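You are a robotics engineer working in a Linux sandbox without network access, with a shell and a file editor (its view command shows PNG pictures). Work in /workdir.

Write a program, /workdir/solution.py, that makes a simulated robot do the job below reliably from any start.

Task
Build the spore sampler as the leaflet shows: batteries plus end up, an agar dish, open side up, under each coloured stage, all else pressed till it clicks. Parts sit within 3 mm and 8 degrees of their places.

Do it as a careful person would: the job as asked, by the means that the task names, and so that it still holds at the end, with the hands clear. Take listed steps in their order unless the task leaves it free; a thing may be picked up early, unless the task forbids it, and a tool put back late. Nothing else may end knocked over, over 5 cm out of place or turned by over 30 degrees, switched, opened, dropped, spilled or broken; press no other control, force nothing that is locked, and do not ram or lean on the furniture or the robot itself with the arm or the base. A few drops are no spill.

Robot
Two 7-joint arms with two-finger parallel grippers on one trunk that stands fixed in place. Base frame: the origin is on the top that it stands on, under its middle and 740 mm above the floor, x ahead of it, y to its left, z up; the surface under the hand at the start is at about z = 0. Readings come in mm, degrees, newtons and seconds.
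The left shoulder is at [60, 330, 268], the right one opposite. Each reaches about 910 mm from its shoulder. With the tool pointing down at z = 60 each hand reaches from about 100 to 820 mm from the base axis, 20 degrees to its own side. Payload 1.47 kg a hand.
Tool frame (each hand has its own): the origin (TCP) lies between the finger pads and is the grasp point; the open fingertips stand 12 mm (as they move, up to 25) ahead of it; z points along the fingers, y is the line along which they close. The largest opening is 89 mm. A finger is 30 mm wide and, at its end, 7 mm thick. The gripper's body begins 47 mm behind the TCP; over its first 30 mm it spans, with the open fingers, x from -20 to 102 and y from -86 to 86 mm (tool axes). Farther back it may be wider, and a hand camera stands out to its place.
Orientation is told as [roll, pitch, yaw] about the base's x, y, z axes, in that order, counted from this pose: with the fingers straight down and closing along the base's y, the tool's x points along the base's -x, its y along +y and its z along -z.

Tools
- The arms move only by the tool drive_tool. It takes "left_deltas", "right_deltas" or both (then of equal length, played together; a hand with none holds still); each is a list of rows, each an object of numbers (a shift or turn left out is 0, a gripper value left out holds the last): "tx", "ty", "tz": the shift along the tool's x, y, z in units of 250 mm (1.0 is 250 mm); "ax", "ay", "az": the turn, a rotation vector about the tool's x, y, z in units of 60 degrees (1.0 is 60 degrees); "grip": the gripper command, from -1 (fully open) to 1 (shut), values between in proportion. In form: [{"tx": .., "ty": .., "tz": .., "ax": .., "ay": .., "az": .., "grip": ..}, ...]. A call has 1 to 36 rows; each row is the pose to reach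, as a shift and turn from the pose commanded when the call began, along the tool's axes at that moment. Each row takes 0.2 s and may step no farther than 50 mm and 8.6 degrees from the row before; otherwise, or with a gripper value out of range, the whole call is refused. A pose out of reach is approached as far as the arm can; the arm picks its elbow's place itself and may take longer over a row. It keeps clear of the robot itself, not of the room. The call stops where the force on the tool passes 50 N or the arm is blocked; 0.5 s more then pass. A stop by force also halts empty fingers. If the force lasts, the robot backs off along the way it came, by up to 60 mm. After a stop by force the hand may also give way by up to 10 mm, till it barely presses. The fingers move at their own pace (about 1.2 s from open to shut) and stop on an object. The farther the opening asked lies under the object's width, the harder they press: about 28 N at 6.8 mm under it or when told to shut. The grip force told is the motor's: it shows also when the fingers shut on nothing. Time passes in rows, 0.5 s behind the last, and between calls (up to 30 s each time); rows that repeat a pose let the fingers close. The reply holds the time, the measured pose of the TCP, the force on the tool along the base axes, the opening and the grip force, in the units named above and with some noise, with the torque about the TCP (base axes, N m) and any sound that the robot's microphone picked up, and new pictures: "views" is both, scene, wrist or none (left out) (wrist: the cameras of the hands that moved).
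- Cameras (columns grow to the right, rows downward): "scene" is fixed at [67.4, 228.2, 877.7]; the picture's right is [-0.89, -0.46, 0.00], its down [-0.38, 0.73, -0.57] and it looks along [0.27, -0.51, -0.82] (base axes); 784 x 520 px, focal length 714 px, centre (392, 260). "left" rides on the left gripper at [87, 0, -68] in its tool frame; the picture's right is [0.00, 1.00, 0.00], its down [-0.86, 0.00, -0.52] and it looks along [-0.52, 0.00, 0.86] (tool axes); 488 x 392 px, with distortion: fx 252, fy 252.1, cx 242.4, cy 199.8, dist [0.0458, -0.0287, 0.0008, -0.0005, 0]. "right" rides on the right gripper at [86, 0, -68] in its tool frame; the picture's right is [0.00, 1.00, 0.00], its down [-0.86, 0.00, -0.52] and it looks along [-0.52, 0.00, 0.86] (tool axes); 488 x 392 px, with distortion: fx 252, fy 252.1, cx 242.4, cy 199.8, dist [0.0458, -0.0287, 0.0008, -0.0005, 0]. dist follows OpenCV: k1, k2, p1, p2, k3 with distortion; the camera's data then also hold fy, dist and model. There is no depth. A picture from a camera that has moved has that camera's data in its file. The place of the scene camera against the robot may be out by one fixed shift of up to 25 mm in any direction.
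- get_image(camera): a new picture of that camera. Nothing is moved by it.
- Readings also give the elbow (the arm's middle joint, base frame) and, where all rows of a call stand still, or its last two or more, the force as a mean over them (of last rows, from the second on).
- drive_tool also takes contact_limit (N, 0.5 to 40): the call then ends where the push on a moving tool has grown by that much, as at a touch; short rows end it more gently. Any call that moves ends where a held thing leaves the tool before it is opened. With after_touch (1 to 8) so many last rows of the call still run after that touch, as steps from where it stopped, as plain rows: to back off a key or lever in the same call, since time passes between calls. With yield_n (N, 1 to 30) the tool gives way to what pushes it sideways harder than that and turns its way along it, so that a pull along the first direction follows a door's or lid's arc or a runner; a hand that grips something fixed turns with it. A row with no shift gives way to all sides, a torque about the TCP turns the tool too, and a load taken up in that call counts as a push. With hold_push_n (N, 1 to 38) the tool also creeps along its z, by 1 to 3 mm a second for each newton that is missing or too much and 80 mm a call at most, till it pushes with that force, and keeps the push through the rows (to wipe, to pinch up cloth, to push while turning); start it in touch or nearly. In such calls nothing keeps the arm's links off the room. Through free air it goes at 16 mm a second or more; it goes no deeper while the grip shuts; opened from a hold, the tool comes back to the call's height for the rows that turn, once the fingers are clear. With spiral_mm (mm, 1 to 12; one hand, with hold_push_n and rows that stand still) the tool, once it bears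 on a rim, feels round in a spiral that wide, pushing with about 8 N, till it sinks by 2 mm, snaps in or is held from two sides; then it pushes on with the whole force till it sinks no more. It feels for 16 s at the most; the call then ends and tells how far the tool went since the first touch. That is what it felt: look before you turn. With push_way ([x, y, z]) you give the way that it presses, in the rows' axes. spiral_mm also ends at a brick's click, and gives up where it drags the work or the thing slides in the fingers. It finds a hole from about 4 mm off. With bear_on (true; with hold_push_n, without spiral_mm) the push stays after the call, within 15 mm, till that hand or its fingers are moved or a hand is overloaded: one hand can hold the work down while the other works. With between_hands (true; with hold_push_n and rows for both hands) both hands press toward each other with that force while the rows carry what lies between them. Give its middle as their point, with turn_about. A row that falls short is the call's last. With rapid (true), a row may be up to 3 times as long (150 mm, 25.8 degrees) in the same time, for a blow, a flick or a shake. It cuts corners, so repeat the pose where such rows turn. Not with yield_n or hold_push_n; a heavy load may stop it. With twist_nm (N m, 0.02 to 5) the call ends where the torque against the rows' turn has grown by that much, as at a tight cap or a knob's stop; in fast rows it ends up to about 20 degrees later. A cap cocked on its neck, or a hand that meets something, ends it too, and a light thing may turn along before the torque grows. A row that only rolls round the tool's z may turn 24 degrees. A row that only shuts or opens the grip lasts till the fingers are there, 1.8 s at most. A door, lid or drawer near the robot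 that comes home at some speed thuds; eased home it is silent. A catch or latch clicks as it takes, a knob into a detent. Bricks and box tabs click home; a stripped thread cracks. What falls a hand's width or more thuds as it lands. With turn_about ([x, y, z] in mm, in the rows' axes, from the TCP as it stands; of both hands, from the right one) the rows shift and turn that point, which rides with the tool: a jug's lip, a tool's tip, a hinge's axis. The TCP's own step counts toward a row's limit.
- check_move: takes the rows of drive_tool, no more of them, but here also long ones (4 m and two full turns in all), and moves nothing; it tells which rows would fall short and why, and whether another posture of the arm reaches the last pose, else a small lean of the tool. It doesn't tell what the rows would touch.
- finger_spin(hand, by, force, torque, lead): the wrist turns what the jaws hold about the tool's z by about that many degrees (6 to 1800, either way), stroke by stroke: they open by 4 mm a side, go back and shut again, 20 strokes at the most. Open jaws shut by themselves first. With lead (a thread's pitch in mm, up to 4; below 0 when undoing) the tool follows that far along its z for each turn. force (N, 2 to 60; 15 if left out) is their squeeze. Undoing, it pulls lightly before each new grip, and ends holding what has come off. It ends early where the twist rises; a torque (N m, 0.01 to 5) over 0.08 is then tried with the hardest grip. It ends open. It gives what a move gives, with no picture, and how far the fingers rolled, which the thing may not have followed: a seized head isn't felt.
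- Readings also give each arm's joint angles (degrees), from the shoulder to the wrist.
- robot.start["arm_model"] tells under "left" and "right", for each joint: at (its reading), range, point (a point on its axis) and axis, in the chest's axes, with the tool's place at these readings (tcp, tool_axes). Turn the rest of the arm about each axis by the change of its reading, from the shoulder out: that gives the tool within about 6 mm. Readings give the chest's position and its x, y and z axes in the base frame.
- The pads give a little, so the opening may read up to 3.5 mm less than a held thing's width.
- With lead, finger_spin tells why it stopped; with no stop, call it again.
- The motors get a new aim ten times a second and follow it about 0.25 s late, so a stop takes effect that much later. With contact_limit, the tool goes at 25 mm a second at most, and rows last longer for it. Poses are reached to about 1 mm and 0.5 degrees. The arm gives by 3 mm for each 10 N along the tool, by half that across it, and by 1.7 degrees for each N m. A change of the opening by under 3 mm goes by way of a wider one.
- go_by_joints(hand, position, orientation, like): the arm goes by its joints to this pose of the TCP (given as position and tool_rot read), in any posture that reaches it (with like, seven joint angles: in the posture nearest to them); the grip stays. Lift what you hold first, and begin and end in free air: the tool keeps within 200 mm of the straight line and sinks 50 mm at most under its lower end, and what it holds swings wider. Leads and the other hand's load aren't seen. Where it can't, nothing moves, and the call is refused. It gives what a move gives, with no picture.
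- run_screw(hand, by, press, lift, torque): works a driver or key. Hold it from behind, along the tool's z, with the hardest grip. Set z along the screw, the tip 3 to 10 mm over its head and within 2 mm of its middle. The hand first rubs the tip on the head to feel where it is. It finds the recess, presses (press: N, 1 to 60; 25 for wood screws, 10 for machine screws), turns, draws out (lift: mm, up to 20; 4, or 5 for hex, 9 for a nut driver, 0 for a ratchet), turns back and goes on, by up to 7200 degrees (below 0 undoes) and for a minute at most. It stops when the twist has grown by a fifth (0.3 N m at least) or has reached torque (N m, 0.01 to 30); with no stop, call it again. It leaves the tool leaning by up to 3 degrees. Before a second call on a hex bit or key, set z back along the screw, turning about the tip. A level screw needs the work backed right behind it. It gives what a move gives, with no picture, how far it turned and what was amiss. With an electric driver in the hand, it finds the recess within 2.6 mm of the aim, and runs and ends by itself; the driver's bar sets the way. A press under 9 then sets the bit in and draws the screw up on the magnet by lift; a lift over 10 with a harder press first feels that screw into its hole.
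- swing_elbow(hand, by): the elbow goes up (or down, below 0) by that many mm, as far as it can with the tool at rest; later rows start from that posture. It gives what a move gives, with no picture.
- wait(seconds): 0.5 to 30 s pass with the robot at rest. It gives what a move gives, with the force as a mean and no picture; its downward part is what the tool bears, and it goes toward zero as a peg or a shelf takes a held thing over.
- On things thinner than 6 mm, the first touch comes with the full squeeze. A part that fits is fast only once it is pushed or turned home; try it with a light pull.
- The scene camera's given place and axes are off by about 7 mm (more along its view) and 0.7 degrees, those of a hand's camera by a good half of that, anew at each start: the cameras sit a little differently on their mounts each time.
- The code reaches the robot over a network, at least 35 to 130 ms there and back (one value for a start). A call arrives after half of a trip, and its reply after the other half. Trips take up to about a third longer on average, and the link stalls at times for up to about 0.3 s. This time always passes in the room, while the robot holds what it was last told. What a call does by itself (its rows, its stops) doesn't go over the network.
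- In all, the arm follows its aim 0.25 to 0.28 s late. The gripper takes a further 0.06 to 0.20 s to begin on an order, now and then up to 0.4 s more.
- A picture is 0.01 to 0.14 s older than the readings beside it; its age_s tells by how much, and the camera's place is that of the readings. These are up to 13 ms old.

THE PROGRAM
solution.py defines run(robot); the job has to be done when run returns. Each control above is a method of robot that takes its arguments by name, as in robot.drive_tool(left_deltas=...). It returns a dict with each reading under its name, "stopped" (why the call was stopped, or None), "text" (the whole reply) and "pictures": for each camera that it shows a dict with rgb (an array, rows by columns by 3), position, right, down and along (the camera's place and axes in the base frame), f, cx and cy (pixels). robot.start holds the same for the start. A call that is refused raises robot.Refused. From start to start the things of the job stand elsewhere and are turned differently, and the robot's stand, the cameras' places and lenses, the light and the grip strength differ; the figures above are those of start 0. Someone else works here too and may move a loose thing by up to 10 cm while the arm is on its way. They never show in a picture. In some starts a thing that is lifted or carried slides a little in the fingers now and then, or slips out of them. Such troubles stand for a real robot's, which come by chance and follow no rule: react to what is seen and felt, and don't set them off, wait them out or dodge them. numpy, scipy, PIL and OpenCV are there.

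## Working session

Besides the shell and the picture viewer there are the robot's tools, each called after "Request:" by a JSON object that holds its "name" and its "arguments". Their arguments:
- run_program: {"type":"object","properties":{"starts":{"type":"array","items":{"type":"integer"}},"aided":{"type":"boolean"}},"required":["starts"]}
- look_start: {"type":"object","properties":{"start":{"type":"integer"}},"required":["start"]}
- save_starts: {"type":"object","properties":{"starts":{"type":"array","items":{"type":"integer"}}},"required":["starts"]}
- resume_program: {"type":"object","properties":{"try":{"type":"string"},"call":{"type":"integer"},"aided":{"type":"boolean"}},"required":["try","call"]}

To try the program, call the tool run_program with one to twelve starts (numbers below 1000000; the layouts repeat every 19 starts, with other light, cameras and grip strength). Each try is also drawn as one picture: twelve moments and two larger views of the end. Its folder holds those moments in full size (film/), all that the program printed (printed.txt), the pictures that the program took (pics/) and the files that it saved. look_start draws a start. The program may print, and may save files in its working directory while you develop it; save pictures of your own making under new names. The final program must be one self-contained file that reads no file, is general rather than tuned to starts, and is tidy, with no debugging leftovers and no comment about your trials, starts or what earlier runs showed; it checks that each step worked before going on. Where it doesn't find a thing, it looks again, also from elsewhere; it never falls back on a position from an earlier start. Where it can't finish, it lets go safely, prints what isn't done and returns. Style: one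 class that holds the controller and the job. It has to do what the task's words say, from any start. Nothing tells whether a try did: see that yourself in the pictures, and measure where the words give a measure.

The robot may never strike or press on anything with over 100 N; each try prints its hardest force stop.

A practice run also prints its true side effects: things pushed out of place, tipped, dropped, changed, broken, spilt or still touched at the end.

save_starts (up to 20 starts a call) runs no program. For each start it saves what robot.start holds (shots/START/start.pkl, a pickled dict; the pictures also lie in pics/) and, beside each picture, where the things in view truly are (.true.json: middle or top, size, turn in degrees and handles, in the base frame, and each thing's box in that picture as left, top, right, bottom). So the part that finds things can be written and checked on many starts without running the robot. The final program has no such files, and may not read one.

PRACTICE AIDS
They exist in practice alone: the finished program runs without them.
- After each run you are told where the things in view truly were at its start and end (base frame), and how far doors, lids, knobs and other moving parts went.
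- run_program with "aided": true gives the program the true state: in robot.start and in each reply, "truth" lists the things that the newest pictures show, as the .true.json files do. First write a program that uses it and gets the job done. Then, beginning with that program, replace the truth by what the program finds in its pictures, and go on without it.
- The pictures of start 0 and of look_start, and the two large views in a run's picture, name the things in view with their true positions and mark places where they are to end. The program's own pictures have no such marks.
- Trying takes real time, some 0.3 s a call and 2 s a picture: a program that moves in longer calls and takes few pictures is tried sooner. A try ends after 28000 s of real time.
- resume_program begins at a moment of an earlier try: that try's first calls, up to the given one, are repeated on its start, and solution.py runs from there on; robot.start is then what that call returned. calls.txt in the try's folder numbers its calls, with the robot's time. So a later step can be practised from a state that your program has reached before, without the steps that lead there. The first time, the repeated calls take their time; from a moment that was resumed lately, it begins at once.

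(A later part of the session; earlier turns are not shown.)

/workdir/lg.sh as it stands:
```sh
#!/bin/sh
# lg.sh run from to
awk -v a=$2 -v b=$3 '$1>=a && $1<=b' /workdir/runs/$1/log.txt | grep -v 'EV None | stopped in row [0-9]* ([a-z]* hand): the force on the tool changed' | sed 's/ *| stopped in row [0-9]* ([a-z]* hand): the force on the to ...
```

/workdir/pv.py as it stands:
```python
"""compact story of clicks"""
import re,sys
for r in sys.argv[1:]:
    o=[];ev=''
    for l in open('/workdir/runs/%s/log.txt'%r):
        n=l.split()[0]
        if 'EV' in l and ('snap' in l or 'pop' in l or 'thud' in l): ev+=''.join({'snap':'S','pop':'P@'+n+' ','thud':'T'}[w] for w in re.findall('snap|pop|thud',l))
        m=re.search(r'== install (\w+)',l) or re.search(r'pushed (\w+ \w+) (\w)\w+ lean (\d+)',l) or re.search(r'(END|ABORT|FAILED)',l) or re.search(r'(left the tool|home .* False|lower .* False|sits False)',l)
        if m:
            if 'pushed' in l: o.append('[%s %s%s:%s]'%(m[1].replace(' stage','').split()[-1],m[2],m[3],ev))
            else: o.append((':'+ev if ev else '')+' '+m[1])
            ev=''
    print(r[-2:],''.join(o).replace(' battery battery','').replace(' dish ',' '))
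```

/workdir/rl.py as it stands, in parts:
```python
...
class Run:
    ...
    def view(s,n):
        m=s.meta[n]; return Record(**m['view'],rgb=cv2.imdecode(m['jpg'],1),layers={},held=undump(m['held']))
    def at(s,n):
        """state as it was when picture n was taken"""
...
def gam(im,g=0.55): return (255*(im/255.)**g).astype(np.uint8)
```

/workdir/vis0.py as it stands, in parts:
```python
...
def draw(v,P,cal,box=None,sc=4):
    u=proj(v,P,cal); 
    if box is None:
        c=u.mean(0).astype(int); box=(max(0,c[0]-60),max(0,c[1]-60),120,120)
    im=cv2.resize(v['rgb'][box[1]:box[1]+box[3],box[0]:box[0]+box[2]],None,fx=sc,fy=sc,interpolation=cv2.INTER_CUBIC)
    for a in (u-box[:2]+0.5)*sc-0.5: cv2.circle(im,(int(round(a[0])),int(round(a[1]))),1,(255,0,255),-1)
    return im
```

Request:
{"name": "run_program", "arguments": {"starts": [83,84,85,86,87,88,89,90,91,92,93,94]}}

```text
start 83: the program ran to its end; ended at 837 s after 647 calls; force stops 0; side effects: none; picture: runs/034_start83/film.png
truly, at the start (base frame, mm): sampler base middle [393.0, 120.0, 35.0], turned -90.0 degrees; agar dish middle [576.0, -167.0, 8.0], turned -117.0 degrees; agar dish middle [481.0, -142.0, 17.0], turned -78.0 degrees; agar dish middle [103.0, -56.0, 8.0], turned -136.0 degrees; agar dish middle [289.0, -307.0, 8.0], turned 122.0 degrees; agar dish middle [146.0, -148.0, 8.0], turned -167.0 degrees; sampler battery middle [408.0, -42.0, 34.0], turned 159.0 degrees; sampler battery middle [413.0, -166.0, 34.0], turned 67.0 degrees; purple jet stage middle [226.0, 365.0, 23.0], turned 11.0 degrees; blue jet stage middle [492.0, 403.0, 23.0], turned 22.0 degrees; green jet stage middle [483.0, 315.0, 23.0], turned -90.0 degrees; yellow jet stage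 middle [381.0, 361.0, 23.0], turned 109.0 degrees; red jet stage middle [303.0, 355.0, 23.0], turned -90.0 degrees; inlet cone middle [269.0, 192.0, 29.0], turned 89.0 degrees; dust cap middle [353.0, 283.0, 17.0], turned -67.0 degrees; flow meter middle [306.0, 65.0, 47.0], turned 140.0 degrees
truly, at the end (base frame, mm): sampler base middle [393.0, 120.0, 35.0], turned -90.0 degrees; purple jet stage middle [393.0, 125.0, 69.0], turned -19.0 degrees; blue jet stage middle [393.0, 125.0, 91.0], turned -24.0 degrees; green jet stage middle [393.0, 125.0, 113.0], turned -121.0 degrees; yellow jet stage middle [393.0, 125.0, 135.0], turned 78.0 degrees; red jet stage middle [393.0, 125.0, 157.0], turned -118.0 degrees; inlet cone middle [393.0, 125.0, 186.0], turned 72.0 degrees; dust cap middle [393.0, 125.0, 203.0], turned -84.0 degrees; flow meter middle [393.0, 194.0, 80.0], turned 109.0 degrees; battery cover middle [393.0, 54.0, 66.0], turned 90.0 degrees
The spore sampler is built.
647 837s END t 837 net 9 pops 0
142 249s seek [162.5, 99.1, 15.9] {'cover': 1}
151 263s   found [52, 55] battery cover [164.4, 99.6, 6.2] tilt 8.6 like 0.72 match 0.73  cpu 1
647 837s END t 837 net 9 pops 0
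t 837 calls 647 pics 131 cpu 27 net 9 pops 0

start 84: the program ran to its end; ended at 742 s after 636 calls; force stops 0; side effects: none; picture: runs/034_start84/film.png
truly, at the start (base frame, mm): sampler base middle [393.0, -280.0, 35.0], turned -90.0 degrees; agar dish middle [486.0, -278.0, 17.0], turned 42.0 degrees; agar dish middle [478.0, -352.0, 17.0], turned 170.0 degrees; agar dish middle [202.0, -336.0, 17.0], turned 163.0 degrees; agar dish middle [292.0, -393.0, 17.0], turned -113.0 degrees; agar dish middle [180.0, -222.0, 14.0], turned -97.0 degrees; sampler battery middle [111.0, -453.0, 25.0], turned -163.0 degrees; sampler battery middle [413.0, -544.0, 34.0], turned -106.0 degrees; purple jet stage middle [403.0, -97.0, 23.0], turned 9.0 degrees; blue jet stage middle [588.0, -15.0, 14.0], turned 164.0 degrees; green jet stage middle [432.0, -11.0, 23.0], turned -89.0 degrees; yellow jet stage middle [233.0, -38.0, 23.0], turned 33.0 degrees; red jet stage middle [319.0, -70.0, 23.0], turned -5.0 degrees; inlet cone middle [196.0, -133.0, 29.0], turned -65.0 degrees; dust cap middle [300.0, -167.0, 17.0], turned 8.0 degrees; flow meter middle [309.0, -251.0, 47.0], turned 140.0 degrees
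truly, at the end (base frame, mm): sampler base middle [393.0, -280.0, 35.0], turned -90.0 degrees; agar dish middle [393.0, -274.0, 151.0], turned -51.0 degrees; purple jet stage middle [393.0, -275.0, 69.0], turned 10.0 degrees; blue jet stage middle [393.0, -275.0, 91.0], turned 148.0 degrees; green jet stage middle [393.0, -275.0, 113.0], turned -119.0 degrees; yellow jet stage middle [393.0, -275.0, 135.0], turned -12.0 degrees; red jet stage middle [393.0, -275.0, 157.0], turned -35.0 degrees; inlet cone middle [393.0, -275.0, 186.0], turned -112.0 degrees; dust cap middle [393.0, -275.0, 203.0], turned -21.0 degrees; flow meter middle [393.0, -206.0, 80.0], turned 140.0 degrees; battery cover middle [393.0, -346.0, 66.0], turned -90.0 degrees
The spore sampler is built.
636 742s END t 742 net 9 pops 0
417 498s seek [180.2, -221.7, 14.6] {'dish': 1}
426 513s   found [86, 89] agar dish [182.2, -221.6, 6.8] tilt 20.8 like 0.68 match 0.87  cpu 0
428 518s travel False left [-40.0, 760.0, 380.0] -> [171.4, -221.1, 119.0] cpu 0.3
636 742s END t 742 net 9 pops 0
t 742 calls 636 pics 116 cpu 24 net 9 pops 0

start 85: the program ran to its end; ended at 806 s after 624 calls; force stops 0; side effects: none; picture: runs/034_start85/film.png
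truly, at the start (base frame, mm): sampler base middle [365.0, -103.0, 35.0], turned 88.0 degrees; agar dish middle [301.0, -247.0, 17.0], turned 31.0 degrees; agar dish middle [471.0, -104.0, 17.0], turned 161.0 degrees; agar dish middle [235.0, -232.0, 17.0], turned 105.0 degrees; agar dish middle [451.0, -316.0, 17.0], turned 95.0 degrees; agar dish middle [148.0, -247.0, 8.0], turned -127.0 degrees; sampler battery middle [398.0, -266.0, 34.0], turned -70.0 degrees; sampler battery middle [104.0, -111.0, 25.0], turned -163.0 degrees; purple jet stage middle [470.0, 8.0, 23.0], turned 107.0 degrees; blue jet stage middle [468.0, 205.0, 23.0], turned -90.0 degrees; green jet stage middle [176.0, 140.0, 20.0], turned 174.0 degrees; yellow jet stage middle [388.0, 195.0, 23.0], turned -73.0 degrees; red jet stage middle [303.0, 155.0, 23.0], turned -90.0 degrees; inlet cone middle [316.0, 62.0, 29.0], turned -10.0 degrees; dust cap middle [219.0, -93.0, 17.0], turned -3.0 degrees; flow meter middle [454.0, 84.0, 47.0], turned 147.0 degrees
truly, at the end (base frame, mm): sampler base middle [365.0, -103.0, 35.0], turned 88.0 degrees; agar dish middle [363.0, -112.0, 132.0], turned 123.0 degrees; agar dish middle [148.0, -247.0, 8.0], turned -127.0 degrees; purple jet stage middle [365.0, -108.0, 69.0], turned 105.0 degrees; blue jet stage middle [365.0, -108.0, 91.0], turned -121.0 degrees; green jet stage middle [365.0, -108.0, 113.0], turned 117.0 degrees; yellow jet stage middle [388.0, 195.0, 23.0], turned -73.0 degrees; red jet stage middle [303.0, 155.0, 23.0], turned -90.0 degrees; inlet cone middle [316.0, 62.0, 29.0], turned -10.0 degrees; dust cap middle [219.0, -93.0, 17.0], turned -3.0 degrees; flow meter middle [454.0, 84.0, 47.0], turned 147.0 degrees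; battery cover middle [367.0, -37.0, 66.0], turned 88.0 degrees
Not fitted: agar dish, yellow stage, agar dish, red stage, inlet cone, dust cap, flow meter
624 806s END t 806 net 4 pops 0
243 342s   sits False v59 agar dish [361.7, -106.1, 79.9] tilt 8.0 like 0.78 match 0.86  off [-2.9, 2.6, 3.2]
243 342s seek [364.6, -108.7, 84.3] {'dish': 1}
251 355s   found [63, 66] agar dish [361.8, -106.0, 80.2] tilt 8.5 like 0.79 match 0.80  cpu 1
340 453s seek [176.0, 139.3, 18.9] {'green': 1}
349 468s   found [84, 87] green stage [179.2, 139.3, 6.6] tilt 14.2 like 0.70 match 0.86  cpu 0
428 563s   sits False v98 agar dish [362.7, -113.0, 123.9] tilt 9.2 like 0.78 match 0.82  off [-2.3, -4
t 806 calls 624 pics 198 cpu 39 net 4 pops 0

start 86: the program ran to its end; ended at 994 s after 787 calls; force stops 0; side effects: none; picture: runs/034_start86/film.png
truly, at the start (base frame, mm): sampler base middle [393.0, -180.0, 35.0], turned -90.0 degrees; agar dish middle [344.0, -550.0, 8.0], turned -88.0 degrees; agar dish middle [459.0, -366.0, 17.0], turned -94.0 degrees; agar dish middle [225.0, -376.0, 17.0], turned -141.0 degrees; agar dish middle [492.0, -272.0, 17.0], turned 163.0 degrees; sampler battery middle [281.0, -315.0, 34.0], turned -178.0 degrees; sampler battery middle [394.0, -460.0, 34.0], turned 18.0 degrees; purple jet stage middle [397.0, -12.0, 23.0], turned -126.0 degrees; blue jet stage middle [468.0, 105.0, 23.0], turned -90.0 degrees; green jet stage middle [260.0, -114.0, 23.0], turned 112.0 degrees; yellow jet stage middle [378.0, 105.0, 23.0], turned -90.0 degrees; red jet stage middle [158.0, -160.0, 14.0], turned -67.0 degrees; inlet cone middle [175.0, 45.0, 26.0], turned -131.0 degrees; dust cap middle [191.0, -230.0, 17.0],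 turned 69.0 degrees; flow meter middle [155.0, -27.0, 38.0], turned -58.0 degrees; battery cover middle [373.0, -374.0, 20.0], turned 65.0 degrees
truly, at the end (base frame, mm): sampler base middle [393.0, -180.0, 35.0], turned -90.0 degrees; purple jet stage middle [393.0, -175.0, 69.0], turned -141.0 degrees; blue jet stage middle [393.0, -175.0, 91.0], turned -122.0 degrees; green jet stage middle [393.0, -175.0, 113.0], turned 122.0 degrees; yellow jet stage middle [393.0, -175.0, 135.0], turned -120.0 degrees; red jet stage middle [393.0, -175.0, 157.0], turned -32.0 degrees; inlet cone middle [393.0, -175.0, 186.0], turned -115.0 degrees; dust cap middle [393.0, -175.0, 203.0], turned 88.0 degrees; flow meter middle [393.0, -106.0, 80.0], turned -150.0 degrees; battery cover middle [393.0, -246.0, 66.0], turned 90.0 degrees
The spore sampler is built.
786 994s END t 994 net 9 pops 0
61 113s survey base [392.8, -179.9, 8.4] yaw -90 match 0.97 missing {} cpu 16
92 163s   lower battery False from [0.9, -0.6, 40.8] to [0.5, -0.0, 2.2] F [-0.9, 0.6, -0.7] un 0
111 189s   lower battery False from [1.0, 0.2, 39.5] to [0.2, -0.5, 2.0] F [0.4, 0.2, -0.5] un 0
132 217s   lower battery False from [0.5, -0.4, 41.5] to [0.1, -0.0, 2.7] F [-0.8, 0.6, -0.2] un 0
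179 282s seek [297.3, 29.5, 33.1] {'battery': 1}
188 293s   found [43, 46] battery [296.8, 28.3, 9.0] tilt 0.0 like 0.52 match 0
t 994 calls 786 pics 143 cpu 33 net 9 pops 0

start 87: the program ran to its end; ended at 1114 s after 867 calls; force stops 0; side effects: none; picture: runs/034_start87/film.png
truly, at the start (base frame, mm): sampler base middle [393.0, -80.0, 35.0], turned -90.0 degrees; agar dish middle [491.0, -165.0, 17.0], turned 43.0 degrees; agar dish middle [195.0, -208.0, 17.0], turned -54.0 degrees; agar dish middle [387.0, -335.0, 17.0], turned -43.0 degrees; agar dish middle [173.0, -281.0, 12.0], turned -45.0 degrees; agar dish middle [297.0, -98.0, 17.0], turned -71.0 degrees; sampler battery middle [572.0, -340.0, 25.0], turned -10.0 degrees; purple jet stage middle [378.0, 81.0, 23.0], turned -49.0 degrees; blue jet stage middle [468.0, 205.0, 23.0], turned -90.0 degrees; green jet stage middle [544.0, 182.0, 19.0], turned -101.0 degrees; yellow jet stage middle [390.0, 201.0, 23.0], turned 23.0 degrees; red jet stage middle [283.0, 129.0, 23.0], turned -13.0 degrees; dust cap middle [299.0, -225.0, 17.0], turned 144.0 degrees; flow meter middle [203.0, -19.0, 47.0], turned -10.0 degrees; battery cover middle [265.0, -434.0, 16.0], turned 167.0 degrees; spore sampler parts board middle [358.0, -80.0, 13.0], turned -90.0 degrees
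truly, at the end (base frame, mm): sampler base middle [393.0, -80.0, 35.0], turned -90.0 degrees; purple jet stage middle [393.0, -75.0, 69.0], turned -64.0 degrees; blue jet stage middle [393.0, -75.0, 91.0], turned -102.0 degrees; green jet stage middle [393.0, -75.0, 113.0], turned -132.0 degrees; yellow jet stage middle [393.0, -75.0, 135.0], turned 10.0 degrees; red jet stage middle [393.0, -75.0, 157.0], turned -26.0 degrees; flow meter middle [393.0, -6.0, 80.0], turned -146.0 degrees; battery cover middle [393.0, -146.0, 66.0], turned -90.0 degrees
The spore sampler is built.
867 1113s END t 1113 net 9 pops 1
99 179s seek [149.1, -42.0, 24.9] {'battery': 1}
109 191s   found [34, 37] battery [132.7, 27.1, 0.0] tilt 0.0 like 0.52 match 0.87  cpu 0
142 233s seek [266.2, -433.5, 15.6] {'cover': 1}
151 245s   found [44, 47] battery cover [265.9, -432.4, 5.2] tilt 6.1 like 0.68 match 0.77  cpu 1
348 474s seek [544.7, 182.6, 18.6] {'green': 1}
357 488s   found [81, 84] green stage [541.7, 182.1, 5.5] tilt 15.4 like 0.63 match 0.69  cpu 0
463 610s seek [173.9, -280.7, 13.0] {'dish': 1}
472 622s   found [101,
t 1113 calls 867 pics 161 cpu 35 net 9 pops 1

start 88: the program ran to its end; ended at 788 s after 634 calls; force stops 0; side effects: none; picture: runs/034_start88/film.png
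truly, at the start (base frame, mm): sampler base middle [393.0, -280.0, 35.0], turned -90.0 degrees; agar dish middle [535.0, -551.0, 14.0], turned 82.0 degrees; agar dish middle [53.0, -545.0, 8.0], turned -87.0 degrees; agar dish middle [314.0, -304.0, 17.0], turned -50.0 degrees; agar dish middle [162.0, -641.0, 8.0], turned 113.0 degrees; agar dish middle [449.0, -473.0, 17.0], turned -150.0 degrees; sampler battery middle [228.0, -487.0, 34.0], turned 37.0 degrees; sampler battery middle [193.0, -334.0, 34.0], turned -17.0 degrees; purple jet stage middle [213.0, -22.0, 23.0], turned 125.0 degrees; blue jet stage middle [502.0, 4.0, 23.0], turned -123.0 degrees; green jet stage middle [483.0, -85.0, 23.0], turned -90.0 degrees; yellow jet stage middle [408.0, 0.0, 23.0], turned 180.0 degrees; red jet stage middle [380.0, -103.0, 23.0], turned -137.0 degrees; inlet cone middle [227.0, -129.0, 29.0], turned -135.0 degrees; dust cap middle [326.0, -494.0, 17.0], turned 72.0 degrees; battery cover middle [258.0, -550.0, 20.0], turned -90.0 degrees
truly, at the end (base frame, mm): sampler base middle [393.0, -280.0, 35.0], turned -90.0 degrees; purple jet stage middle [393.0, -275.0, 69.0], turned 155.0 degrees; blue jet stage middle [393.0, -275.0, 91.0], turned -154.0 degrees; green jet stage middle [393.0, -275.0, 113.0], turned -105.0 degrees; yellow jet stage middle [393.0, -275.0, 135.0], turned 149.0 degrees; red jet stage middle [393.0, -275.0, 157.0], turned -167.0 degrees; inlet cone middle [393.0, -275.0, 186.0], turned -177.0 degrees; dust cap middle [393.0, -275.0, 203.0], turned 117.0 degrees; flow meter middle [393.0, -206.0, 80.0], turned -127.0 degrees; battery cover middle [393.0, -346.0, 66.0], turned 90.0 degrees
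The spore sampler is built.
634 788s END t 788 net 9 pops 1
60 105s survey base [393.3, -279.4, 8.7] yaw -90 match 0.94 missing {} cpu 14
119 196s seek [257.7, -549.2, 19.6] {'cover': 1}
129 208s   found [39, 42] battery cover [337.1, -547.6, 9.0] tilt 0.0 like 0.78 match 0.82  cpu 1
291 400s seek [535.0, -549.8, 13.4] {'dish': 1}
300 413s   found [70, 73] agar dish [532.4, -549.7, 7.4] tilt 22.0 like 0.76 match 0.88  cpu 0
523 653s   EV snap, pop | None w 4.9
525 655s   home inlet cone True un 1
541 680s   pushed purple stage right lean 60 un 0
634 788s
t 788 calls 634 pics 122 cpu 29 net 9 pops 1

start 89: the program ran to its end; ended at 933 s after 713 calls; force stops 0; side effects: none; picture: runs/034_start89/film.png
truly, at the start (base frame, mm): sampler base middle [451.0, -35.0, 35.0], turned -100.0 degrees; agar dish middle [337.0, -116.0, 17.0], turned -177.0 degrees; agar dish middle [126.0, -115.0, 8.0], turned 4.0 degrees; agar dish middle [177.0, -265.0, 13.0], turned -176.0 degrees; agar dish middle [348.0, -247.0, 17.0], turned 64.0 degrees; agar dish middle [595.0, -374.0, 8.0], turned 80.0 degrees; sampler battery middle [150.0, 52.0, 13.0], turned 89.0 degrees; sampler battery middle [312.0, -482.0, 25.0], turned 161.0 degrees; purple jet stage middle [256.0, -21.0, 23.0], turned 32.0 degrees; blue jet stage middle [536.0, 195.0, 21.0], turned -176.0 degrees; green jet stage middle [483.0, 115.0, 23.0], turned -90.0 degrees; yellow jet stage middle [378.0, 205.0, 23.0], turned -90.0 degrees; red jet stage middle [284.0, 164.0, 23.0], turned 31.0 degrees; inlet cone middle [311.0, 71.0, 29.0], turned -67.0 degrees; dust cap middle [217.0, -95.0, 17.0], turned 13.0 degrees; flow meter middle [332.0, -61.0, 47.0], turned 117.0 degrees
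truly, at the end (base frame, mm): sampler base middle [451.0, -35.0, 35.0], turned -100.0 degrees; purple jet stage middle [452.0, -30.0, 69.0], turned 5.0 degrees; blue jet stage middle [452.0, -30.0, 91.0], turned 155.0 degrees; green jet stage middle [452.0, -30.0, 113.0], turned -100.0 degrees; yellow jet stage middle [452.0, -30.0, 135.0], turned -115.0 degrees; red jet stage middle [452.0, -30.0, 157.0], turned 8.0 degrees; inlet cone middle [452.0, -30.0, 186.0], turned -93.0 degrees; dust cap middle [452.0, -31.0, 203.0], turned 50.0 degrees; flow meter middle [464.0, 38.0, 80.0], turned -44.0 degrees; battery cover middle [440.0, -100.0, 66.0], turned 80.0 degrees
The spore sampler is built.
713 933s END t 933 net 9 pops 0
62 112s seek [150.7, 51.9, 12.5] {'battery': 1}
70 143s   found [26, 29] battery [175.6, 51.6, 12.2] tilt 89.4 like 0.43 match 0.78  cpu 3
70 143s plan battery [175.6, 51.6, 12.2] tilt 89 left cost 16.6 lean 88/8 w 26 open 38 seat False cpu 0.8
98 189s plan battery [242.9, -200.1, 21.9] tilt 90 left cost 18.7 lean 45/45 w 26 open 38 seat False cpu 0.5
316 455s seek [536.7, 194.5, 20.1] {'blue': 1}
328 476s   found [74, 77] blue stage [533.4, 194.7, 6.9] tilt 15.0 like 0.57 match 0.73  cpu 0
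439 
t 933 calls 713 pics 133 cpu 37 net 9 pops 0

start 90: the program ran to its end; ended at 936 s after 717 calls; force stops 0; side effects: none; picture: runs/034_start90/film.png
truly, at the start (base frame, mm): sampler base middle [393.0, -80.0, 35.0], turned -90.0 degrees; agar dish middle [252.0, -234.0, 17.0], turned -7.0 degrees; agar dish middle [542.0, -366.0, 13.0], turned -13.0 degrees; agar dish middle [411.0, -296.0, 17.0], turned -18.0 degrees; agar dish middle [297.0, -107.0, 17.0], turned -9.0 degrees; agar dish middle [155.0, -185.0, 8.0], turned -132.0 degrees; sampler battery middle [295.0, -167.0, 34.0], turned 6.0 degrees; sampler battery middle [328.0, -364.0, 34.0], turned -17.0 degrees; purple jet stage middle [303.0, 79.0, 23.0], turned -122.0 degrees; blue jet stage middle [468.0, 205.0, 23.0], turned -90.0 degrees; green jet stage middle [483.0, 115.0, 23.0], turned -90.0 degrees; yellow jet stage middle [211.0, 171.0, 23.0], turned 5.0 degrees; red jet stage middle [292.0, 168.0, 23.0], turned -123.0 degrees; inlet cone middle [203.0, -101.0, 29.0], turned 74.0 degrees; dust cap middle [179.0, 30.0, 13.0], turned -96.0 degrees; flow meter middle [246.0, -164.0, 47.0], turned 12.0 degrees
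truly, at the end (base frame, mm): sampler base middle [393.0, -80.0, 35.0], turned -90.0 degrees; purple jet stage middle [393.0, -75.0, 69.0], turned -137.0 degrees; blue jet stage middle [393.0, -75.0, 91.0], turned -121.0 degrees; green jet stage middle [393.0, -75.0, 113.0], turned -104.0 degrees; yellow jet stage middle [393.0, -75.0, 135.0], turned -42.0 degrees; red jet stage middle [393.0, -75.0, 157.0], turned -159.0 degrees; inlet cone middle [393.0, -75.0, 186.0], turned 92.0 degrees; dust cap middle [393.0, -75.0, 203.0], turned -41.0 degrees; flow meter middle [393.0, -6.0, 80.0], turned -87.0 degrees; battery cover middle [393.0, -146.0, 66.0], turned -90.0 degrees
The spore sampler is built.
717 936s END t 936 net 9 pops 0
111 194s seek [172.1, -361.4, 17.4] {'cover': 1}
122 213s   found [38, 41] battery cover [173.6, -361.5, 7.3] tilt 9.0 like 0.69 match 0.78  cpu 1
138 235s   held v45 battery cover [385.0, -146.3, 131.5] tilt 20.1 like 0.62 match 0.90  change [-2.6, -0.1, 8.0] 20.1 deg
144 247s   held v46 battery cover [478.1, -213.6, 139.3] tilt 90.4 like 0.62 match 0.90  change [10.5, 0.4, -9.1] 0.4 deg
156 263s seek [477.7, -230.2, 47.5] {'cover': 1}
165 274s   found [48, 51] battery cover [477.4, -220.0, 47.
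t 936 calls 717 pics 140 cpu 40 net 9 pops 0

start 91: the program ran to its end; ended at 814 s after 673 calls; force stops 0; side effects: none; picture: runs/034_start91/film.png
truly, at the start (base frame, mm): sampler base middle [393.0, -130.0, 35.0], turned -90.0 degrees; agar dish middle [494.0, -144.0, 17.0], turned 69.0 degrees; agar dish middle [456.0, -292.0, 17.0], turned 159.0 degrees; agar dish middle [260.0, -371.0, 17.0], turned 74.0 degrees; agar dish middle [200.0, -301.0, 17.0], turned 122.0 degrees; agar dish middle [378.0, -334.0, 17.0], turned 167.0 degrees; sampler battery middle [227.0, -97.0, 34.0], turned 51.0 degrees; sampler battery middle [302.0, -73.0, 34.0], turned -121.0 degrees; purple jet stage middle [380.0, 48.0, 23.0], turned 115.0 degrees; blue jet stage middle [480.0, 89.0, 23.0], turned -61.0 degrees; green jet stage middle [271.0, 151.0, 23.0], turned 57.0 degrees; yellow jet stage middle [380.0, 136.0, 23.0], turned -120.0 degrees; red jet stage middle [175.0, 11.0, 20.0], turned -81.0 degrees; inlet cone middle [167.0, -173.0, 25.0], turned -5.0 degrees; dust cap middle [228.0, -188.0, 17.0], turned -95.0 degrees; flow meter middle [271.0, -179.0, 47.0], turned -94.0 degrees
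truly, at the end (base frame, mm): sampler base middle [393.0, -130.0, 35.0], turned -90.0 degrees; purple jet stage middle [393.0, -125.0, 69.0], turned 99.0 degrees; blue jet stage middle [393.0, -125.0, 91.0], turned -84.0 degrees; green jet stage middle [393.0, -125.0, 113.0], turned 24.0 degrees; yellow jet stage middle [393.0, -125.0, 135.0], turned -155.0 degrees; red jet stage middle [393.0, -125.0, 157.0], turned -53.0 degrees; inlet cone middle [393.0, -125.0, 186.0], turned 37.0 degrees; dust cap middle [393.0, -125.0, 202.0], turned -84.0 degrees; flow meter middle [393.0, -56.0, 80.0], turned -94.0 degrees; battery cover middle [393.0, -196.0, 66.0], turned 91.0 degrees
The spore sampler is built.
673 814s END t 814 net 9 pops 1
61 111s survey base [392.3, -129.9, 8.9] yaw -90 match 0.94 missing {} cpu 12
379 476s   EV pop | None w 37.9
395 496s   pushed purple stage right lean 45 un 0
435 541s travel False left [-40.0, 760.0, 380.0] -> [260.1, -370.5, 123.0] cpu 0.3
466 578s seek [174.7, 11.2, 18.7] {'red': 1}
475 594s   found [93, 96] red stage [178.1, 11.1, 6.0] tilt 15.8 like 0.71 match 0.79  cpu 0
514 639s seek [166.0, -173.1, 24.9] {'cone': 1}
523 652s   found [102, 104] inlet cone [169.8, -172.7, 5.6] tilt 11.2 l
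t 814 calls 673 pics 120 cpu 25 net 9 pops 1

start 92: the program ran to its end; ended at 836 s after 709 calls; force stops 0; side effects: none; picture: runs/034_start92/film.png
truly, at the start (base frame, mm): sampler base middle [394.0, -218.0, 35.0], turned 80.0 degrees; agar dish middle [437.0, -7.0, 17.0], turned -92.0 degrees; agar dish middle [567.0, -297.0, 8.0], turned -78.0 degrees; agar dish middle [236.0, -441.0, 8.0], turned -80.0 degrees; agar dish middle [151.0, -212.0, 17.0], turned 7.0 degrees; agar dish middle [265.0, -191.0, 17.0], turned -25.0 degrees; sampler battery middle [447.0, 97.0, 34.0], turned -24.0 degrees; sampler battery middle [256.0, 91.0, 34.0], turned -43.0 degrees; purple jet stage middle [345.0, 101.0, 23.0], turned 84.0 degrees; blue jet stage middle [418.0, 255.0, 23.0], turned -90.0 degrees; green jet stage middle [433.0, 165.0, 23.0], turned -90.0 degrees; yellow jet stage middle [328.0, 255.0, 23.0], turned -90.0 degrees; red jet stage middle [233.0, 229.0, 23.0], turned 57.0 degrees; inlet cone middle [125.0, 183.0, 26.0], turned 108.0 degrees; dust cap middle [159.0, 110.0, 17.0], turned -67.0 degrees; flow meter middle [236.0, -364.0, 38.0], turned 104.0 degrees
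truly, at the end (base frame, mm): sampler base middle [394.0, -218.0, 35.0], turned 80.0 degrees; agar dish middle [393.0, -223.0, 129.0], turned 28.0 degrees; purple jet stage middle [393.0, -223.0, 69.0], turned 58.0 degrees; blue jet stage middle [393.0, -223.0, 91.0], turned -132.0 degrees; green jet stage middle [393.0, -223.0, 113.0], turned -130.0 degrees; yellow jet stage middle [393.0, -223.0, 135.0], turned -143.0 degrees; red jet stage middle [393.0, -223.0, 157.0], turned 3.0 degrees; inlet cone middle [393.0, -223.0, 186.0], turned 18.0 degrees; dust cap middle [393.0, -223.0, 202.0], turned -124.0 degrees; flow meter middle [382.0, -291.0, 80.0], turned 52.0 degrees; battery cover middle [405.0, -153.0, 66.0], turned 81.0 degrees
The spore sampler is built.
709 836s END t 836 net 9 pops 1
111 174s seek [121.5, -56.9, 16.2] {'cover': 1}
120 189s   found [37, 40] battery cover [124.0, -56.6, 5.3] tilt 14.0 like 0.69 match 0.73  cpu 1
237 320s seek [567.8, -297.1, 7.5] {'dish': 1}
247 331s   found [59, 62] agar dish [562.2, -370.9, 0.0] tilt 0.0 like 0.72 match 0.81  cpu 0
532 647s seek [124.7, 182.8, 26.0] {'cone': 1}
539 658s   found [107, 109] inlet cone [130.3, 183.5, 6.8] tilt 14.3 like 0.63 match 0.78  cpu 0
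637 753s   EV pop | None w 5.6
638 754s   home dust cap True un 1
658
t 836 calls 709 pics 125 cpu 27 net 9 pops 1

start 93: the program ran to its end; ended at 1052 s after 755 calls; force stops 0; side effects: none; picture: runs/034_start93/film.png
truly, at the start (base frame, mm): sampler base middle [393.0, -130.0, 35.0], turned -90.0 degrees; agar dish middle [264.0, -278.0, 17.0], turned 77.0 degrees; agar dish middle [249.0, -489.0, 8.0], turned 133.0 degrees; agar dish middle [485.0, -64.0, 17.0], turned 61.0 degrees; agar dish middle [304.0, -192.0, 17.0], turned 101.0 degrees; agar dish middle [205.0, -148.0, 17.0], turned 100.0 degrees; sampler battery middle [130.0, -226.0, 25.0], turned 47.0 degrees; sampler battery middle [363.0, -426.0, 34.0], turned 33.0 degrees; purple jet stage middle [563.0, 132.0, 14.0], turned 178.0 degrees; blue jet stage middle [468.0, 155.0, 23.0], turned -90.0 degrees; green jet stage middle [479.0, 47.0, 23.0], turned -109.0 degrees; yellow jet stage middle [315.0, 97.0, 23.0], turned 170.0 degrees; red jet stage middle [190.0, 111.0, 23.0], turned 81.0 degrees; inlet cone middle [191.0, -70.0, 29.0], turned 115.0 degrees; dust cap middle [174.0, 8.0, 8.0], turned -62.0 degrees; flow meter middle [211.0, -238.0, 47.0], turned -119.0 degrees
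truly, at the end (base frame, mm): sampler base middle [392.0, -130.0, 35.0], turned -91.0 degrees; purple jet stage middle [392.0, -125.0, 69.0], turned 162.0 degrees; blue jet stage middle [392.0, -125.0, 91.0], turned -105.0 degrees; green jet stage middle [392.0, -125.0, 113.0], turned -125.0 degrees; yellow jet stage middle [392.0, -125.0, 135.0], turned 155.0 degrees; red jet stage middle [392.0, -125.0, 157.0], turned 34.0 degrees; inlet cone middle [392.0, -125.0, 186.0], turned 145.0 degrees; dust cap middle [392.0, -125.0, 203.0], turned -63.0 degrees; flow meter middle [393.0, -56.0, 80.0], turned 150.0 degrees; battery cover middle [391.0, -196.0, 66.0], turned -91.0 degrees
The spore sampler is built.
755 1052s END t 1052 net 9 pops 0
122 229s seek [176.7, -348.3, 17.0] {'cover': 1}
135 252s   found [38, 41] battery cover [178.4, -347.9, 7.3] tilt 9.5 like 0.71 match 0.76  cpu 1
150 273s   held v45 battery cover [395.8, -196.0, 131.2] tilt 7.4 like 0.59 match 0.55  change [6.3, 0.2, -0.7] 7.6 deg
165 308s   lower battery cover False from [-0.0, 0.4, 10.9] to [5.6, 0.0, 5.5] F [1.6, 0.2, -0.2] un 1
183 346s   lower battery cover False from [-0.2, -0.0, 11.3] to [2.5, 0.6, 5.8] F [0.3, 0.0, 0.4] un 1
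321 528s   sits False v67 a
t 1052 calls 755 pics 141 cpu 31 net 9 pops 0

start 94: the program ran to its end; ended at 802 s after 651 calls; force stops 0; side effects: none; picture: runs/034_start94/film.png
truly, at the start (base frame, mm): sampler base middle [393.0, -80.0, 35.0], turned -90.0 degrees; agar dish middle [426.0, -229.0, 17.0], turned -87.0 degrees; agar dish middle [477.0, -351.0, 17.0], turned 28.0 degrees; agar dish middle [495.0, 9.0, 17.0], turned -85.0 degrees; agar dish middle [579.0, -368.0, 8.0], turned 147.0 degrees; agar dish middle [414.0, -340.0, 17.0], turned 75.0 degrees; sampler battery middle [401.0, -287.0, 34.0], turned 83.0 degrees; sampler battery middle [354.0, -445.0, 25.0], turned -12.0 degrees; purple jet stage middle [193.0, 166.0, 23.0], turned 179.0 degrees; blue jet stage middle [388.0, 92.0, 23.0], turned -122.0 degrees; green jet stage middle [590.0, 191.0, 14.0], turned 30.0 degrees; yellow jet stage middle [378.0, 205.0, 23.0], turned -90.0 degrees; red jet stage middle [140.0, 86.0, 14.0], turned -165.0 degrees; inlet cone middle [173.0, -24.0, 26.0], turned 168.0 degrees; dust cap middle [116.0, -115.0, 8.0], turned 40.0 degrees; flow meter middle [203.0, -202.0, 47.0], turned 106.0 degrees
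truly, at the end (base frame, mm): sampler base middle [393.0, -80.0, 35.0], turned -90.0 degrees; purple jet stage middle [393.0, -75.0, 69.0], turned 149.0 degrees; blue jet stage middle [393.0, -75.0, 91.0], turned -136.0 degrees; green jet stage middle [393.0, -75.0, 113.0], turned -3.0 degrees; yellow jet stage middle [393.0, -75.0, 135.0], turned -105.0 degrees; red jet stage middle [393.0, -75.0, 157.0], turned 149.0 degrees; inlet cone middle [393.0, -75.0, 186.0], turned 118.0 degrees; dust cap middle [393.0, -75.0, 203.0], turned 67.0 degrees; flow meter middle [393.0, -6.0, 80.0], turned -15.0 degrees; battery cover middle [393.0, -146.0, 66.0], turned 90.0 degrees
The spore sampler is built.
651 802s END t 802 net 9 pops 1
65 123s seek [401.8, -287.4, 33.9] {'battery': 1}
77 144s   found [28, 31] battery [486.3, -283.2, 9.0] tilt 0.0 like 0.48 match 0.92  cpu 0
77 144s seek [486.3, -283.2, 33.9] {'battery': 1}
85 155s   found [32, 35] battery [486.1, -283.2, 9.0] tilt 0.0 like 0.55 match 0.78  cpu 0
381 493s   EV pop | None w 38.5
399 517s   pushed purple stage right lean 45 un 0
501 626s seek [173.8, -24.3, 25.5] {'cone': 1}
510 638s   found [108, 111] inlet cone [178.2, -23.9, 5.9] tilt 13.2 like 0.61 match 0.81
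t 802 calls 651 pics 127 cpu 25 net 9 pops 1
```

```bash
cd /workdir; python3 pv.py $(cd runs; ls -d 034_*)
```

```text
83  cover:S purple:S blue:S green:S yellow:S red:S cone:S cap:S meter:S END
84  cover:S purple:S blue:S green:S yellow:S red:S cone:S cap:S meter:S END
85  cover:S purple:S sits False blue:S green:S sits False FAILED END
86  battery lower battery False lower battery False lower battery False battery cover:S purple:S blue:S green:S yellow:S red:S cone:T left the tool:S cap:S meter:S END
87  cover:S purple:S blue:S green:S yellow:S lower agar False lower agar False lower agar False red[purple l60:SP@715 S] cone:S cap:S meter:S END
88  cover:S purple:S blue:S green:S yellow:S red:S cone[purple r60:SP@523 S] cap:S meter:S END
89  cover:S purple:S blue:S green:S yellow:S red:S cone:S cap:S meter:S END
90  cover:S purple:S blue:S green:S yellow:S red:S cone:S cap:S meter:S END
91  cover:S purple:S blue:S green:S dish[purple r45:P@379 S] yellow:S red:S cone:S cap:S meter:S END
92  cover:S purple:S blue:S green:S yellow:S red:S cone:S cap[purple r60:SP@637 S] meter:S END
93  cover lower battery cover False lower battery cover False:S purple:S sits False blue:S green:S yellow:S red:S cone left the tool:S cap:S meter:S END
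94  cover:S purple:S blue:S green:S dish[purple r45:P@381 S] yellow:S red:S cone:S cap:S meter:S END
```

```bash
cd /workdir; f(){ ./lg.sh $1 $2 $3 | sed 's/ like.*match [0-9.]*//; s/ [0-9]*s / /; s/agar //' | cut -c1-120; }; f 034_start85 228 244; echo; f 034_start85 412 470 | head -34; echo; f 034_start91 366 382;  echo; f 034_start94 368 384; echo; f 034_start93 306 322
```

```text
228 load [-0.3 0.8 0.3] [-10.0 10.0 0.0] [364.7 -108.8 119.0]
233 lower dish True from [-0.1 -0.2 11.2] to [-0.8 0.4 5.0] F [0.0 0.2 -0.5] un 0
243 sits False v59 dish [361.7 -106.1 79.9] tilt 8.0 off [-2.9 2.6 3.2]
243 seek [364.6 -108.7 84.3] {'dish': 1}

413 load [-0.1 -0.1 0.3] [40.0 20.0 -30.0] [364.7 -108.1 162.8]
418 lower dish True from [-0.2 0.4 11.1] to [-0.0 0.1 5.3] F [-0.2 -0.2 0.1] un 0
428 sits False v98 dish [362.7 -113.0 123.9] tilt 9.2 off [-2.3 -4.5 3.5]
428 seek [365.0 -108.6 127.9] {'dish': 1}
436 found [102 105] dish [362.6 -113.3 124.4] tilt 10.2 cpu 1
436 seek done {}
436 seek [363.2 -112.1 131.8] {'dish': 1}
444 found [106 109] dish [362.5 -113.2 124.7] tilt 10.2 cpu 1
444 seek done {}
444 seek [363.1 -112.0 132.0] {'dish': 1}
452 found [110 113] dish [362.4 -113.2 124.3] tilt 10.3 cpu 1
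452 seek done {}
452 seek [363.0 -112.0 131.7] {'dish': 1}
460 found [114 117] dish [362.3 -113.1 124.6] tilt 10.5 cpu 1
460 seek done {}
460 seek [363.1 -112.0 132.0] {'dish': 1}
468 found [118 121] dish [362.6 -113.2 124.5] tilt 10.2 cpu 1
468 seek done {}
468 seek [363.2 -112.0 131.9] {'dish': 1}

366 held v79 dish [391.9 -125.3 199.3] tilt 0.3 change [0.0 0.0 0.0] 0.0 deg
370 held v80 dish [391.2 -125.2 131.6] tilt 0.3 change [0.0 0.0 0.0] 0.0 deg
374 load [0.0 -0.4 0.3] [-10.0 10.0 10.0] [393.9 -124.2 165.8]
379 EV pop | None w 37.9
379 lower dish True from [-0.8 -0.3 11.0] to [-0.2 -0.3 5.0] F [0.1 0.1 0.1] un 1
382 sits True v81 dish [391.3 -125.6 120.7] tilt 0.4 off [-0.4 0.1 0.9]

369 grip True w 38.5 at [477.8 -350.8 40.1]
370 gripped v88 dish [477.7 -350.4 8.9] tilt 0.0 change [0.1 0.0 0.1] appears [-0.4 0.5 0.4] 0.1 deg
373 held v89 dish [393.9 -74.6 200.9] tilt 0.0 change [0.0 0.0 0.0] 0.0 deg
373 sight v89 base [393.2 -80.0 8.4] tilt 0.1 moved [-0.9 0.4 0.0]
373 sight v89 green stage [393.4 -74.8 98.4] tilt 0.1 moved [0.2 0.0 -0.0]
375 held v90 dish [393.5 -75.2 131.7] tilt 0.1 change [0.0 0.0 0.0] 0.0 deg
377 load [-0.3 0.6 0.0] [0.0 -20.0 10.0] [393.7 -75.4 162.8]
381 EV pop | None w 38.5
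382 load [-0.6 0.1 -0.7] [0.0 -10.0 -20.0] [394.1 -75.0 153.4]
383 lower dish True from [-0.0 -0.4 11.2] to [0.3 -0.0 5.5] F [0.0 0.1 0.0] un 1

306 load [-0.4 0.2 -0.6] [10.0 30.0 20.0] [391.7 -124.6 119.4]
311 lower dish True from [0.2 0.1 11.2] to [0.1 -0.1 5.2] F [0.1 0.0 0.0] un 0
321 sits False v67 dish [390.2 -129.0 79.7] tilt 8.6 off [-1.4 -4.7 2.8]
321 seek [391.6 -124.3 84.3] {'dish': 1}
```

```bash
cd /workdir; f(){ ./lg.sh $1 $2 $3 | sed 's/ like.*match [0-9.]*//; s/ [0-9]*s / /; s/agar //; s/ change \[0.0 0.0 0.0\] 0.0 deg//' | grep -v "sight v.* base" | cut -c1-110; }; n=$(grep -m1 "lower agar dish False" runs/034_start87/log.txt | cut -d' ' -f1); f 034_start87 $((n-32)) $((n+22)); grep -E "plan agar|lower agar" runs/034_start87/log.txt | tail -7 | cut -c1-130; echo; f 034_start86 62 93; grep -h "lower battery [TF]" runs/03[14]_*/log.txt | grep -E "from \[[^]]* (3[89]|4[0-9])\." | sed 's/.*to \[[^ ]* [^ ]* //; s/\].*//' | sort -n | tr '\n' ' '
```

```text
495 sight v109 dish [172.7 -283.9 1.9] tilt 15.0 moved [0.1 -0.4 0.0]
497 sight v110 dish [169.5 -285.3 1.9] tilt 15.0 moved [-3.3 -1.4 0.0]
501 grip True w 38.4 at [169.7 -282.1 36.3]
502 gripped v111 dish [168.7 -284.6 3.5] tilt 15.0 change [-1.3 0.0 -1.1] appears [3.1 -0.0 -3.8] 0.4 deg
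506 held v112 dish [393.1 -75.4 222.8] tilt 0.0
508 held v113 dish [393.4 -75.1 153.7] tilt 0.0
510 load [-0.5 0.4 -0.8] [-20.0 10.0 10.0] [403.2 -75.2 185.4]
513 load [-1.1 0.4 2.1] [20.0 10.0 -20.0] [403.4 -75.3 179.4]
517 load [-0.4 -0.2 2.0] [20.0 10.0 -10.0] [402.6 -76.8 179.3]
522 load [0.4 0.2 2.7] [30.0 -20.0 0.0] [402.3 -76.7 179.2]
526 load [0.2 1.6 2.6] [0.0 50.0 0.0] [401.6 -77.7 179.3]
527 lower dish False from [-0.1 -0.3 11.1] to [-1.9 -2.5 7.7] F [0.1 0.0 -0.3] un 0
530 held v114 dish [393.0 -74.6 221.9] tilt 0.1
532 held v115 dish [393.7 -74.6 152.8] tilt 0.0
536 load [-0.5 0.8 0.4] [20.0 0.0 40.0] [403.4 -74.7 185.3]
539 load [0.0 1.0 2.6] [60.0 -30.0 10.0] [403.6 -74.9 179.4]
544 load [-0.6 0.1 3.6] [60.0 -40.0 0.0] [402.7 -75.8 179.4]
548 load [0.7 -0.5 2.8] [40.0 10.0 20.0] [401.9 -76.5 179.2]
554 731s   lower agar dish False from [0.2, 0.3, 10.9] to [-1.2, -2.6, 8.0] F [-0.5, 0.2, -0.2] un 0
582 760s   lower agar dish False from [-0.5, -0.2, 11.7] to [-1.9, -2.1, 7.9] F [0.0, -0.3, 0.1] un 0
607 793s   lower agar dish True from [0.5, 0.1, 11.7] to [0.1, 0.0, -0.2] F [0.1, -0.3, 1.0] un 0
619 812s plan agar dish [418.5, 96.6, 28.3] tilt 88 left cost 19.0 lean 45/43 w 39 open 51 seat False cpu 0.3
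645 844s   lower agar dish True from [0.5, -0.0, 11.2] to [-0.1, -0.6, 0.4] F [0.3, -0.2, 0.1] un 0
647 846s plan agar dish [419.1, 160.6, 9.0] tilt 0 left cost 6.6 lean 0/0 w 39 open 51 seat True cpu 0.5
677 877s   lower agar dish True from [0.1, -0.3, 11.3] to [-0.6, 0.0, 5.5] F [0.6, 0.5, 0.2] un 0

64 sight v26 battery [280.6 -314.9 9.0] tilt 0.0 moved [-0.5 0.3 -0.0]
66 sight v27 battery [280.6 -314.7 9.0] tilt 0.0 moved [0.0 0.1 -0.0]
72 grip True w 26.0 at [280.4 -313.9 71.7]
73 gripped v28 battery [281.0 -314.3 9.1] tilt 0.0 change [-0.1 0.0 -0.1] appears [-0.7 -0.2 0.8] 0.2 deg
76 held v29 battery [407.8 -245.9 99.8] tilt 0.1
80 held v30 battery [408.3 -245.2 61.6] tilt 0.2
92 lower battery False from [0.9 -0.6 40.8] to [0.5 -0.0 2.2] F [-0.9 0.6 -0.7] un 0
-2.8 -1.9 -0.7 -0.4 -0.3 -0.2 -0.1 -0.1 0.0 0.1 0.2 0.2 0.3 0.3 0.3 0.3 0.4 0.4 0.4 0.4 0.4 0.5 0.5 0.5 0.5 0.5 0.6 0.6 0.6 0.6 0.6 0.7 0.7 0.7 0.7 0.7 0.8 0.8 0.8 0.9 0.9 0.9 0.9 0.9 1.0 1.1 1.1 1.1 1.2 1.3 1.3 1.5 1.6 1.9 1.9 2.0 2.2 2.7 
```

```bash
cd /workdir; f(){ ./lg.sh $1 $2 $3 | sed 's/ [0-9]*s / /; s/agar //; s/battery cover/cover/; s/ change \[0.0 0.0 0.0\] 0.0 deg//' | grep -v "sight v.* base" | cut -c1-125; }; f 034_start87 463 502; f 034_start87 583 619; echo; f 034_start90 122 144; f 034_start93 135 200 | grep -v spiral; python3 - <<'E'
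from rl import *
ims=[]
R=Run('034_start87')
for n in (107,109,110,111,112):
    S,v=R.at(n); t=v.held or min((p for p in R.at(n+1)[0].parts+[R.view(n+1).held] if p),key=lambda p:np.linalg.norm(p.place-(173,-283,0))); S,v=R.at(n); ims.append(draw(S,v,[t],w=60,sc=2.5))
r2=[]
for run,ns in (('90',(44,45)),('93',(44,45,46))):
    R=Run('034_start'+run)
    for n in ns: r2.append(cv2.resize(gam(R.view(n).rgb)[130:350,132:352],(300,300)))
cv2.imwrite('tmp/a.png',np.vstack([np.hstack(ims),np.hstack(r2)])[...,::-1])
E
```

```text
463 == install dish
463 seek [173.9 -280.7 13.0] {'dish': 1}
472 found [101 104] dish [175.2 -280.3 5.2] tilt 16.6 like 0.71 match 0.82 cpu 0
472 seek done {}
472 plan dish [175.2 -280.3 5.2] tilt 17 left cost 20.7 lean 30/19 w 39 open 51 seat True cpu 0.7
478 sight v105 dish [175.8 -281.0 5.2] tilt 16.6 like 0.65 match 0.95 moved [0.5 -0.7 -0.0]
480 sight v106 dish [175.3 -281.2 5.2] tilt 16.6 like 0.62 match 0.77 moved [-0.4 -0.2 -0.0]
484 grip True w 38.5 at [167.0 -279.4 39.3]
485 gripped v107 dish [175.1 -281.0 5.2] tilt 16.6 like 0.62 match 0.77 change [-0.0 0.0 -0.0] appears [-0.5 0.8 0.6] 0.5 deg
486 travel False left [167.3 -279.6 119.6] -> [393.9 -72.4 257.8] cpu 0.3
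486 travel False left [167.3 -279.6 119.6] -> [395.1 -72.9 257.8] cpu 0.3
486 travel False left [167.3 -279.6 119.6] -> [396.0 -73.9 257.8] cpu 0.3
486 travel False left [167.3 -279.6 119.6] -> [241.2 -167.6 124.0] cpu 0.2
486 travel False left [167.3 -279.6 119.6] -> [389.4 103.1 124.0] cpu 0.3
486 travel False left [167.3 -279.6 119.6] -> [449.4 103.2 124.0] cpu 0.3
486 travel False left [167.3 -279.6 119.6] -> [420.0 163.0 124.0] cpu 0.3
486 travel False left [167.3 -279.6 119.6] -> [271.3 12.0 124.0] cpu 0.2
486 travel False left [167.3 -279.6 119.6] -> [241.4 -287.6 124.0] cpu 0.2
486 travel False left [167.3 -279.6 119.6] -> [233.7 -168.1 175.9] cpu 0.2
486 travel False left [167.3 -279.6 119.6] -> [383.2 102.2 175.9] cpu 0.2
486 travel False left [167.3 -279.6 119.6] -> [443.2 102.3 175.9] cpu 0.2
486 travel False left [167.3 -279.6 119.6] -> [413.1 162.2 175.9] cpu 0.3
486 travel False left [167.3 -279.6 119.6] -> [263.4 11.9 175.9] cpu 0.2
486 travel False left [167.3 -279.6 119.6] -> [233.9 -288.1 175.9] cpu 0.2
489 seek [173.4 -282.1 12.3] {'dish': 1}
492 found [108 108] dish [172.6 -283.6 1.9] tilt 15.0 like 0.57 match 0.87 cpu 0
492 seek done {}
492 plan dish [172.6 -283.6 1.9] tilt 15 left cost 21.2 lean 30/20 w 39 open 51 seat True cpu 0.6
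492 travel False left [240.9 -256.9 142.3] -> [166.0 -281.5 116.6] cpu 0.2
492 plan dish [172.6 -283.6 1.9] tilt 15 left cost 25.9 lean 45/31 w 39 open 51 seat True cpu 0.7
495 sight v109 dish [172.7 -283.9 1.9] tilt 15.0 like 0.63 match 0.75 moved [0.1 -0.4 0.0]
497 sight v110 dish [169.5 -285.3 1.9] tilt 15.0 like 0.42 match 0.49 moved [-3.3 -1.4 0.0]
501 grip True w 38.4 at [169.7 -282.1 36.3]
502 gripped v111 dish [168.7 -284.6 3.5] tilt 15.0 like 0.42 match 0.49 change [-1.3 0.0 -1.1] appears [3.1 -0.0 -3.8] 0.4 de
585 held v118 dish [419.1 101.0 89.0] tilt 0.1 like 0.42 match 0.49
587 held v119 dish [418.8 98.5 31.3] tilt 5.8 like 0.42 match 0.49 change [-9.5 0.3 -6.7] 6.0 deg
591 GO refused left [419.1 114.3 140.0] it found no way there; nothing moved
592 GO refused left [402.9 124.1 140.0] it found no way there; nothing moved
597 held v120 dish [420.1 83.0 112.9] tilt 96.0 like 0.42 match 0.49 change [9.7 -0.4 5.4] 5.9 deg
601 held v121 dish [419.2 92.2 39.4] tilt 90.1 like 0.42 match 0.49
607 lower dish True from [0.5 0.1 11.7] to [0.1 0.0 -0.2] F [0.1 -0.3 1.0] un 0
609 seek [419.2 100.6 28.6] {'dish': 1}
619 found [122 125] dish [418.5 96.6 28.3] tilt 87.9 like 0.65 match 0.64 cpu 1
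619 seek done {}
619 plan dish [418.5 96.6 28.3] tilt 88 left cost 19.0 lean 45/43 w 39 open 51 seat False cpu 0.3

122 found [38 41] cover [173.6 -361.5 7.3] tilt 9.0 like 0.69 match 0.78 cpu 1
122 seek done {}
122 plan cover [173.6 -361.5 7.3] tilt 9 right cost 20.8 lean 45/39 w 43 open 55 seat True cpu 0.6
125 sight v42 cover [174.0 -362.0 7.3] tilt 9.0 like 0.70 match 0.87 moved [0.4 -0.5 -0.0]
127 sight v43 cover [173.6 -362.0 7.3] tilt 9.0 like 0.62 match 0.90 moved [-0.5 -0.0 -0.0]
133 grip True w 42.9 at [179.7 -372.6 40.3]
134 gripped v44 cover [174.0 -361.5 7.8] tilt 9.0 like 0.62 match 0.90 change [-0.3 0.0 -0.3] appears [-0.1 0.2 0.2] 0.5 deg
138 held v45 cover [385.0 -146.3 131.5] tilt 20.1 like 0.62 match 0.90 change [-2.6 -0.1 8.0] 20.1 deg
144 held v46 cover [478.1 -213.6 139.3] tilt 90.4 like 0.62 match 0.90 change [10.5 0.4 -9.1] 0.4 deg
135 found [38 41] cover [178.4 -347.9 7.3] tilt 9.5 like 0.71 match 0.76 cpu 1
135 seek done {}
135 plan cover [178.4 -347.9 7.3] tilt 10 right cost 20.8 lean 45/36 w 43 open 55 seat True cpu 0.5
139 sight v42 cover [178.1 -348.6 7.3] tilt 9.5 like 0.69 match 0.81 moved [-0.3 -0.7 -0.0]
141 sight v43 cover [178.0 -348.1 7.3] tilt 9.5 like 0.59 match 0.55 moved [-0.1 0.5 -0.0]
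145 grip True w 42.7 at [187.8 -345.2 40.6]
146 gripped v44 cover [178.3 -349.5 7.9] tilt 9.5 like 0.59 match 0.55 change [-0.4 0.0 -0.4] appears [-0.2 -0.2 0.3] 0.1 deg
150 held v45 cover [395.8 -196.0 131.2] tilt 7.4 like 0.59 match 0.55 change [6.3 0.2 -0.7] 7.6 deg
153 held v46 cover [389.8 -195.3 64.7] tilt 0.2 like 0.59 match 0.55
165 lower cover False from [-0.0 0.4 10.9] to [5.6 0.0 5.5] F [1.6 0.2 -0.2] un 1
169 held v47 cover [389.4 -196.3 134.7] tilt 0.2 like 0.59 match 0.55
171 held v48 cover [389.8 -195.6 66.2] tilt 0.2 like 0.59 match 0.55
183 lower cover False from [-0.2 -0.0 11.3] to [2.5 0.6 5.8] F [0.3 0.0 0.4] un 1
187 held v49 cover [390.0 -196.3 134.6] tilt 0.1 like 0.59 match 0.55
191 held v50 cover [389.5 -196.4 65.9] tilt 0.1 like 0.59 match 0.55
```

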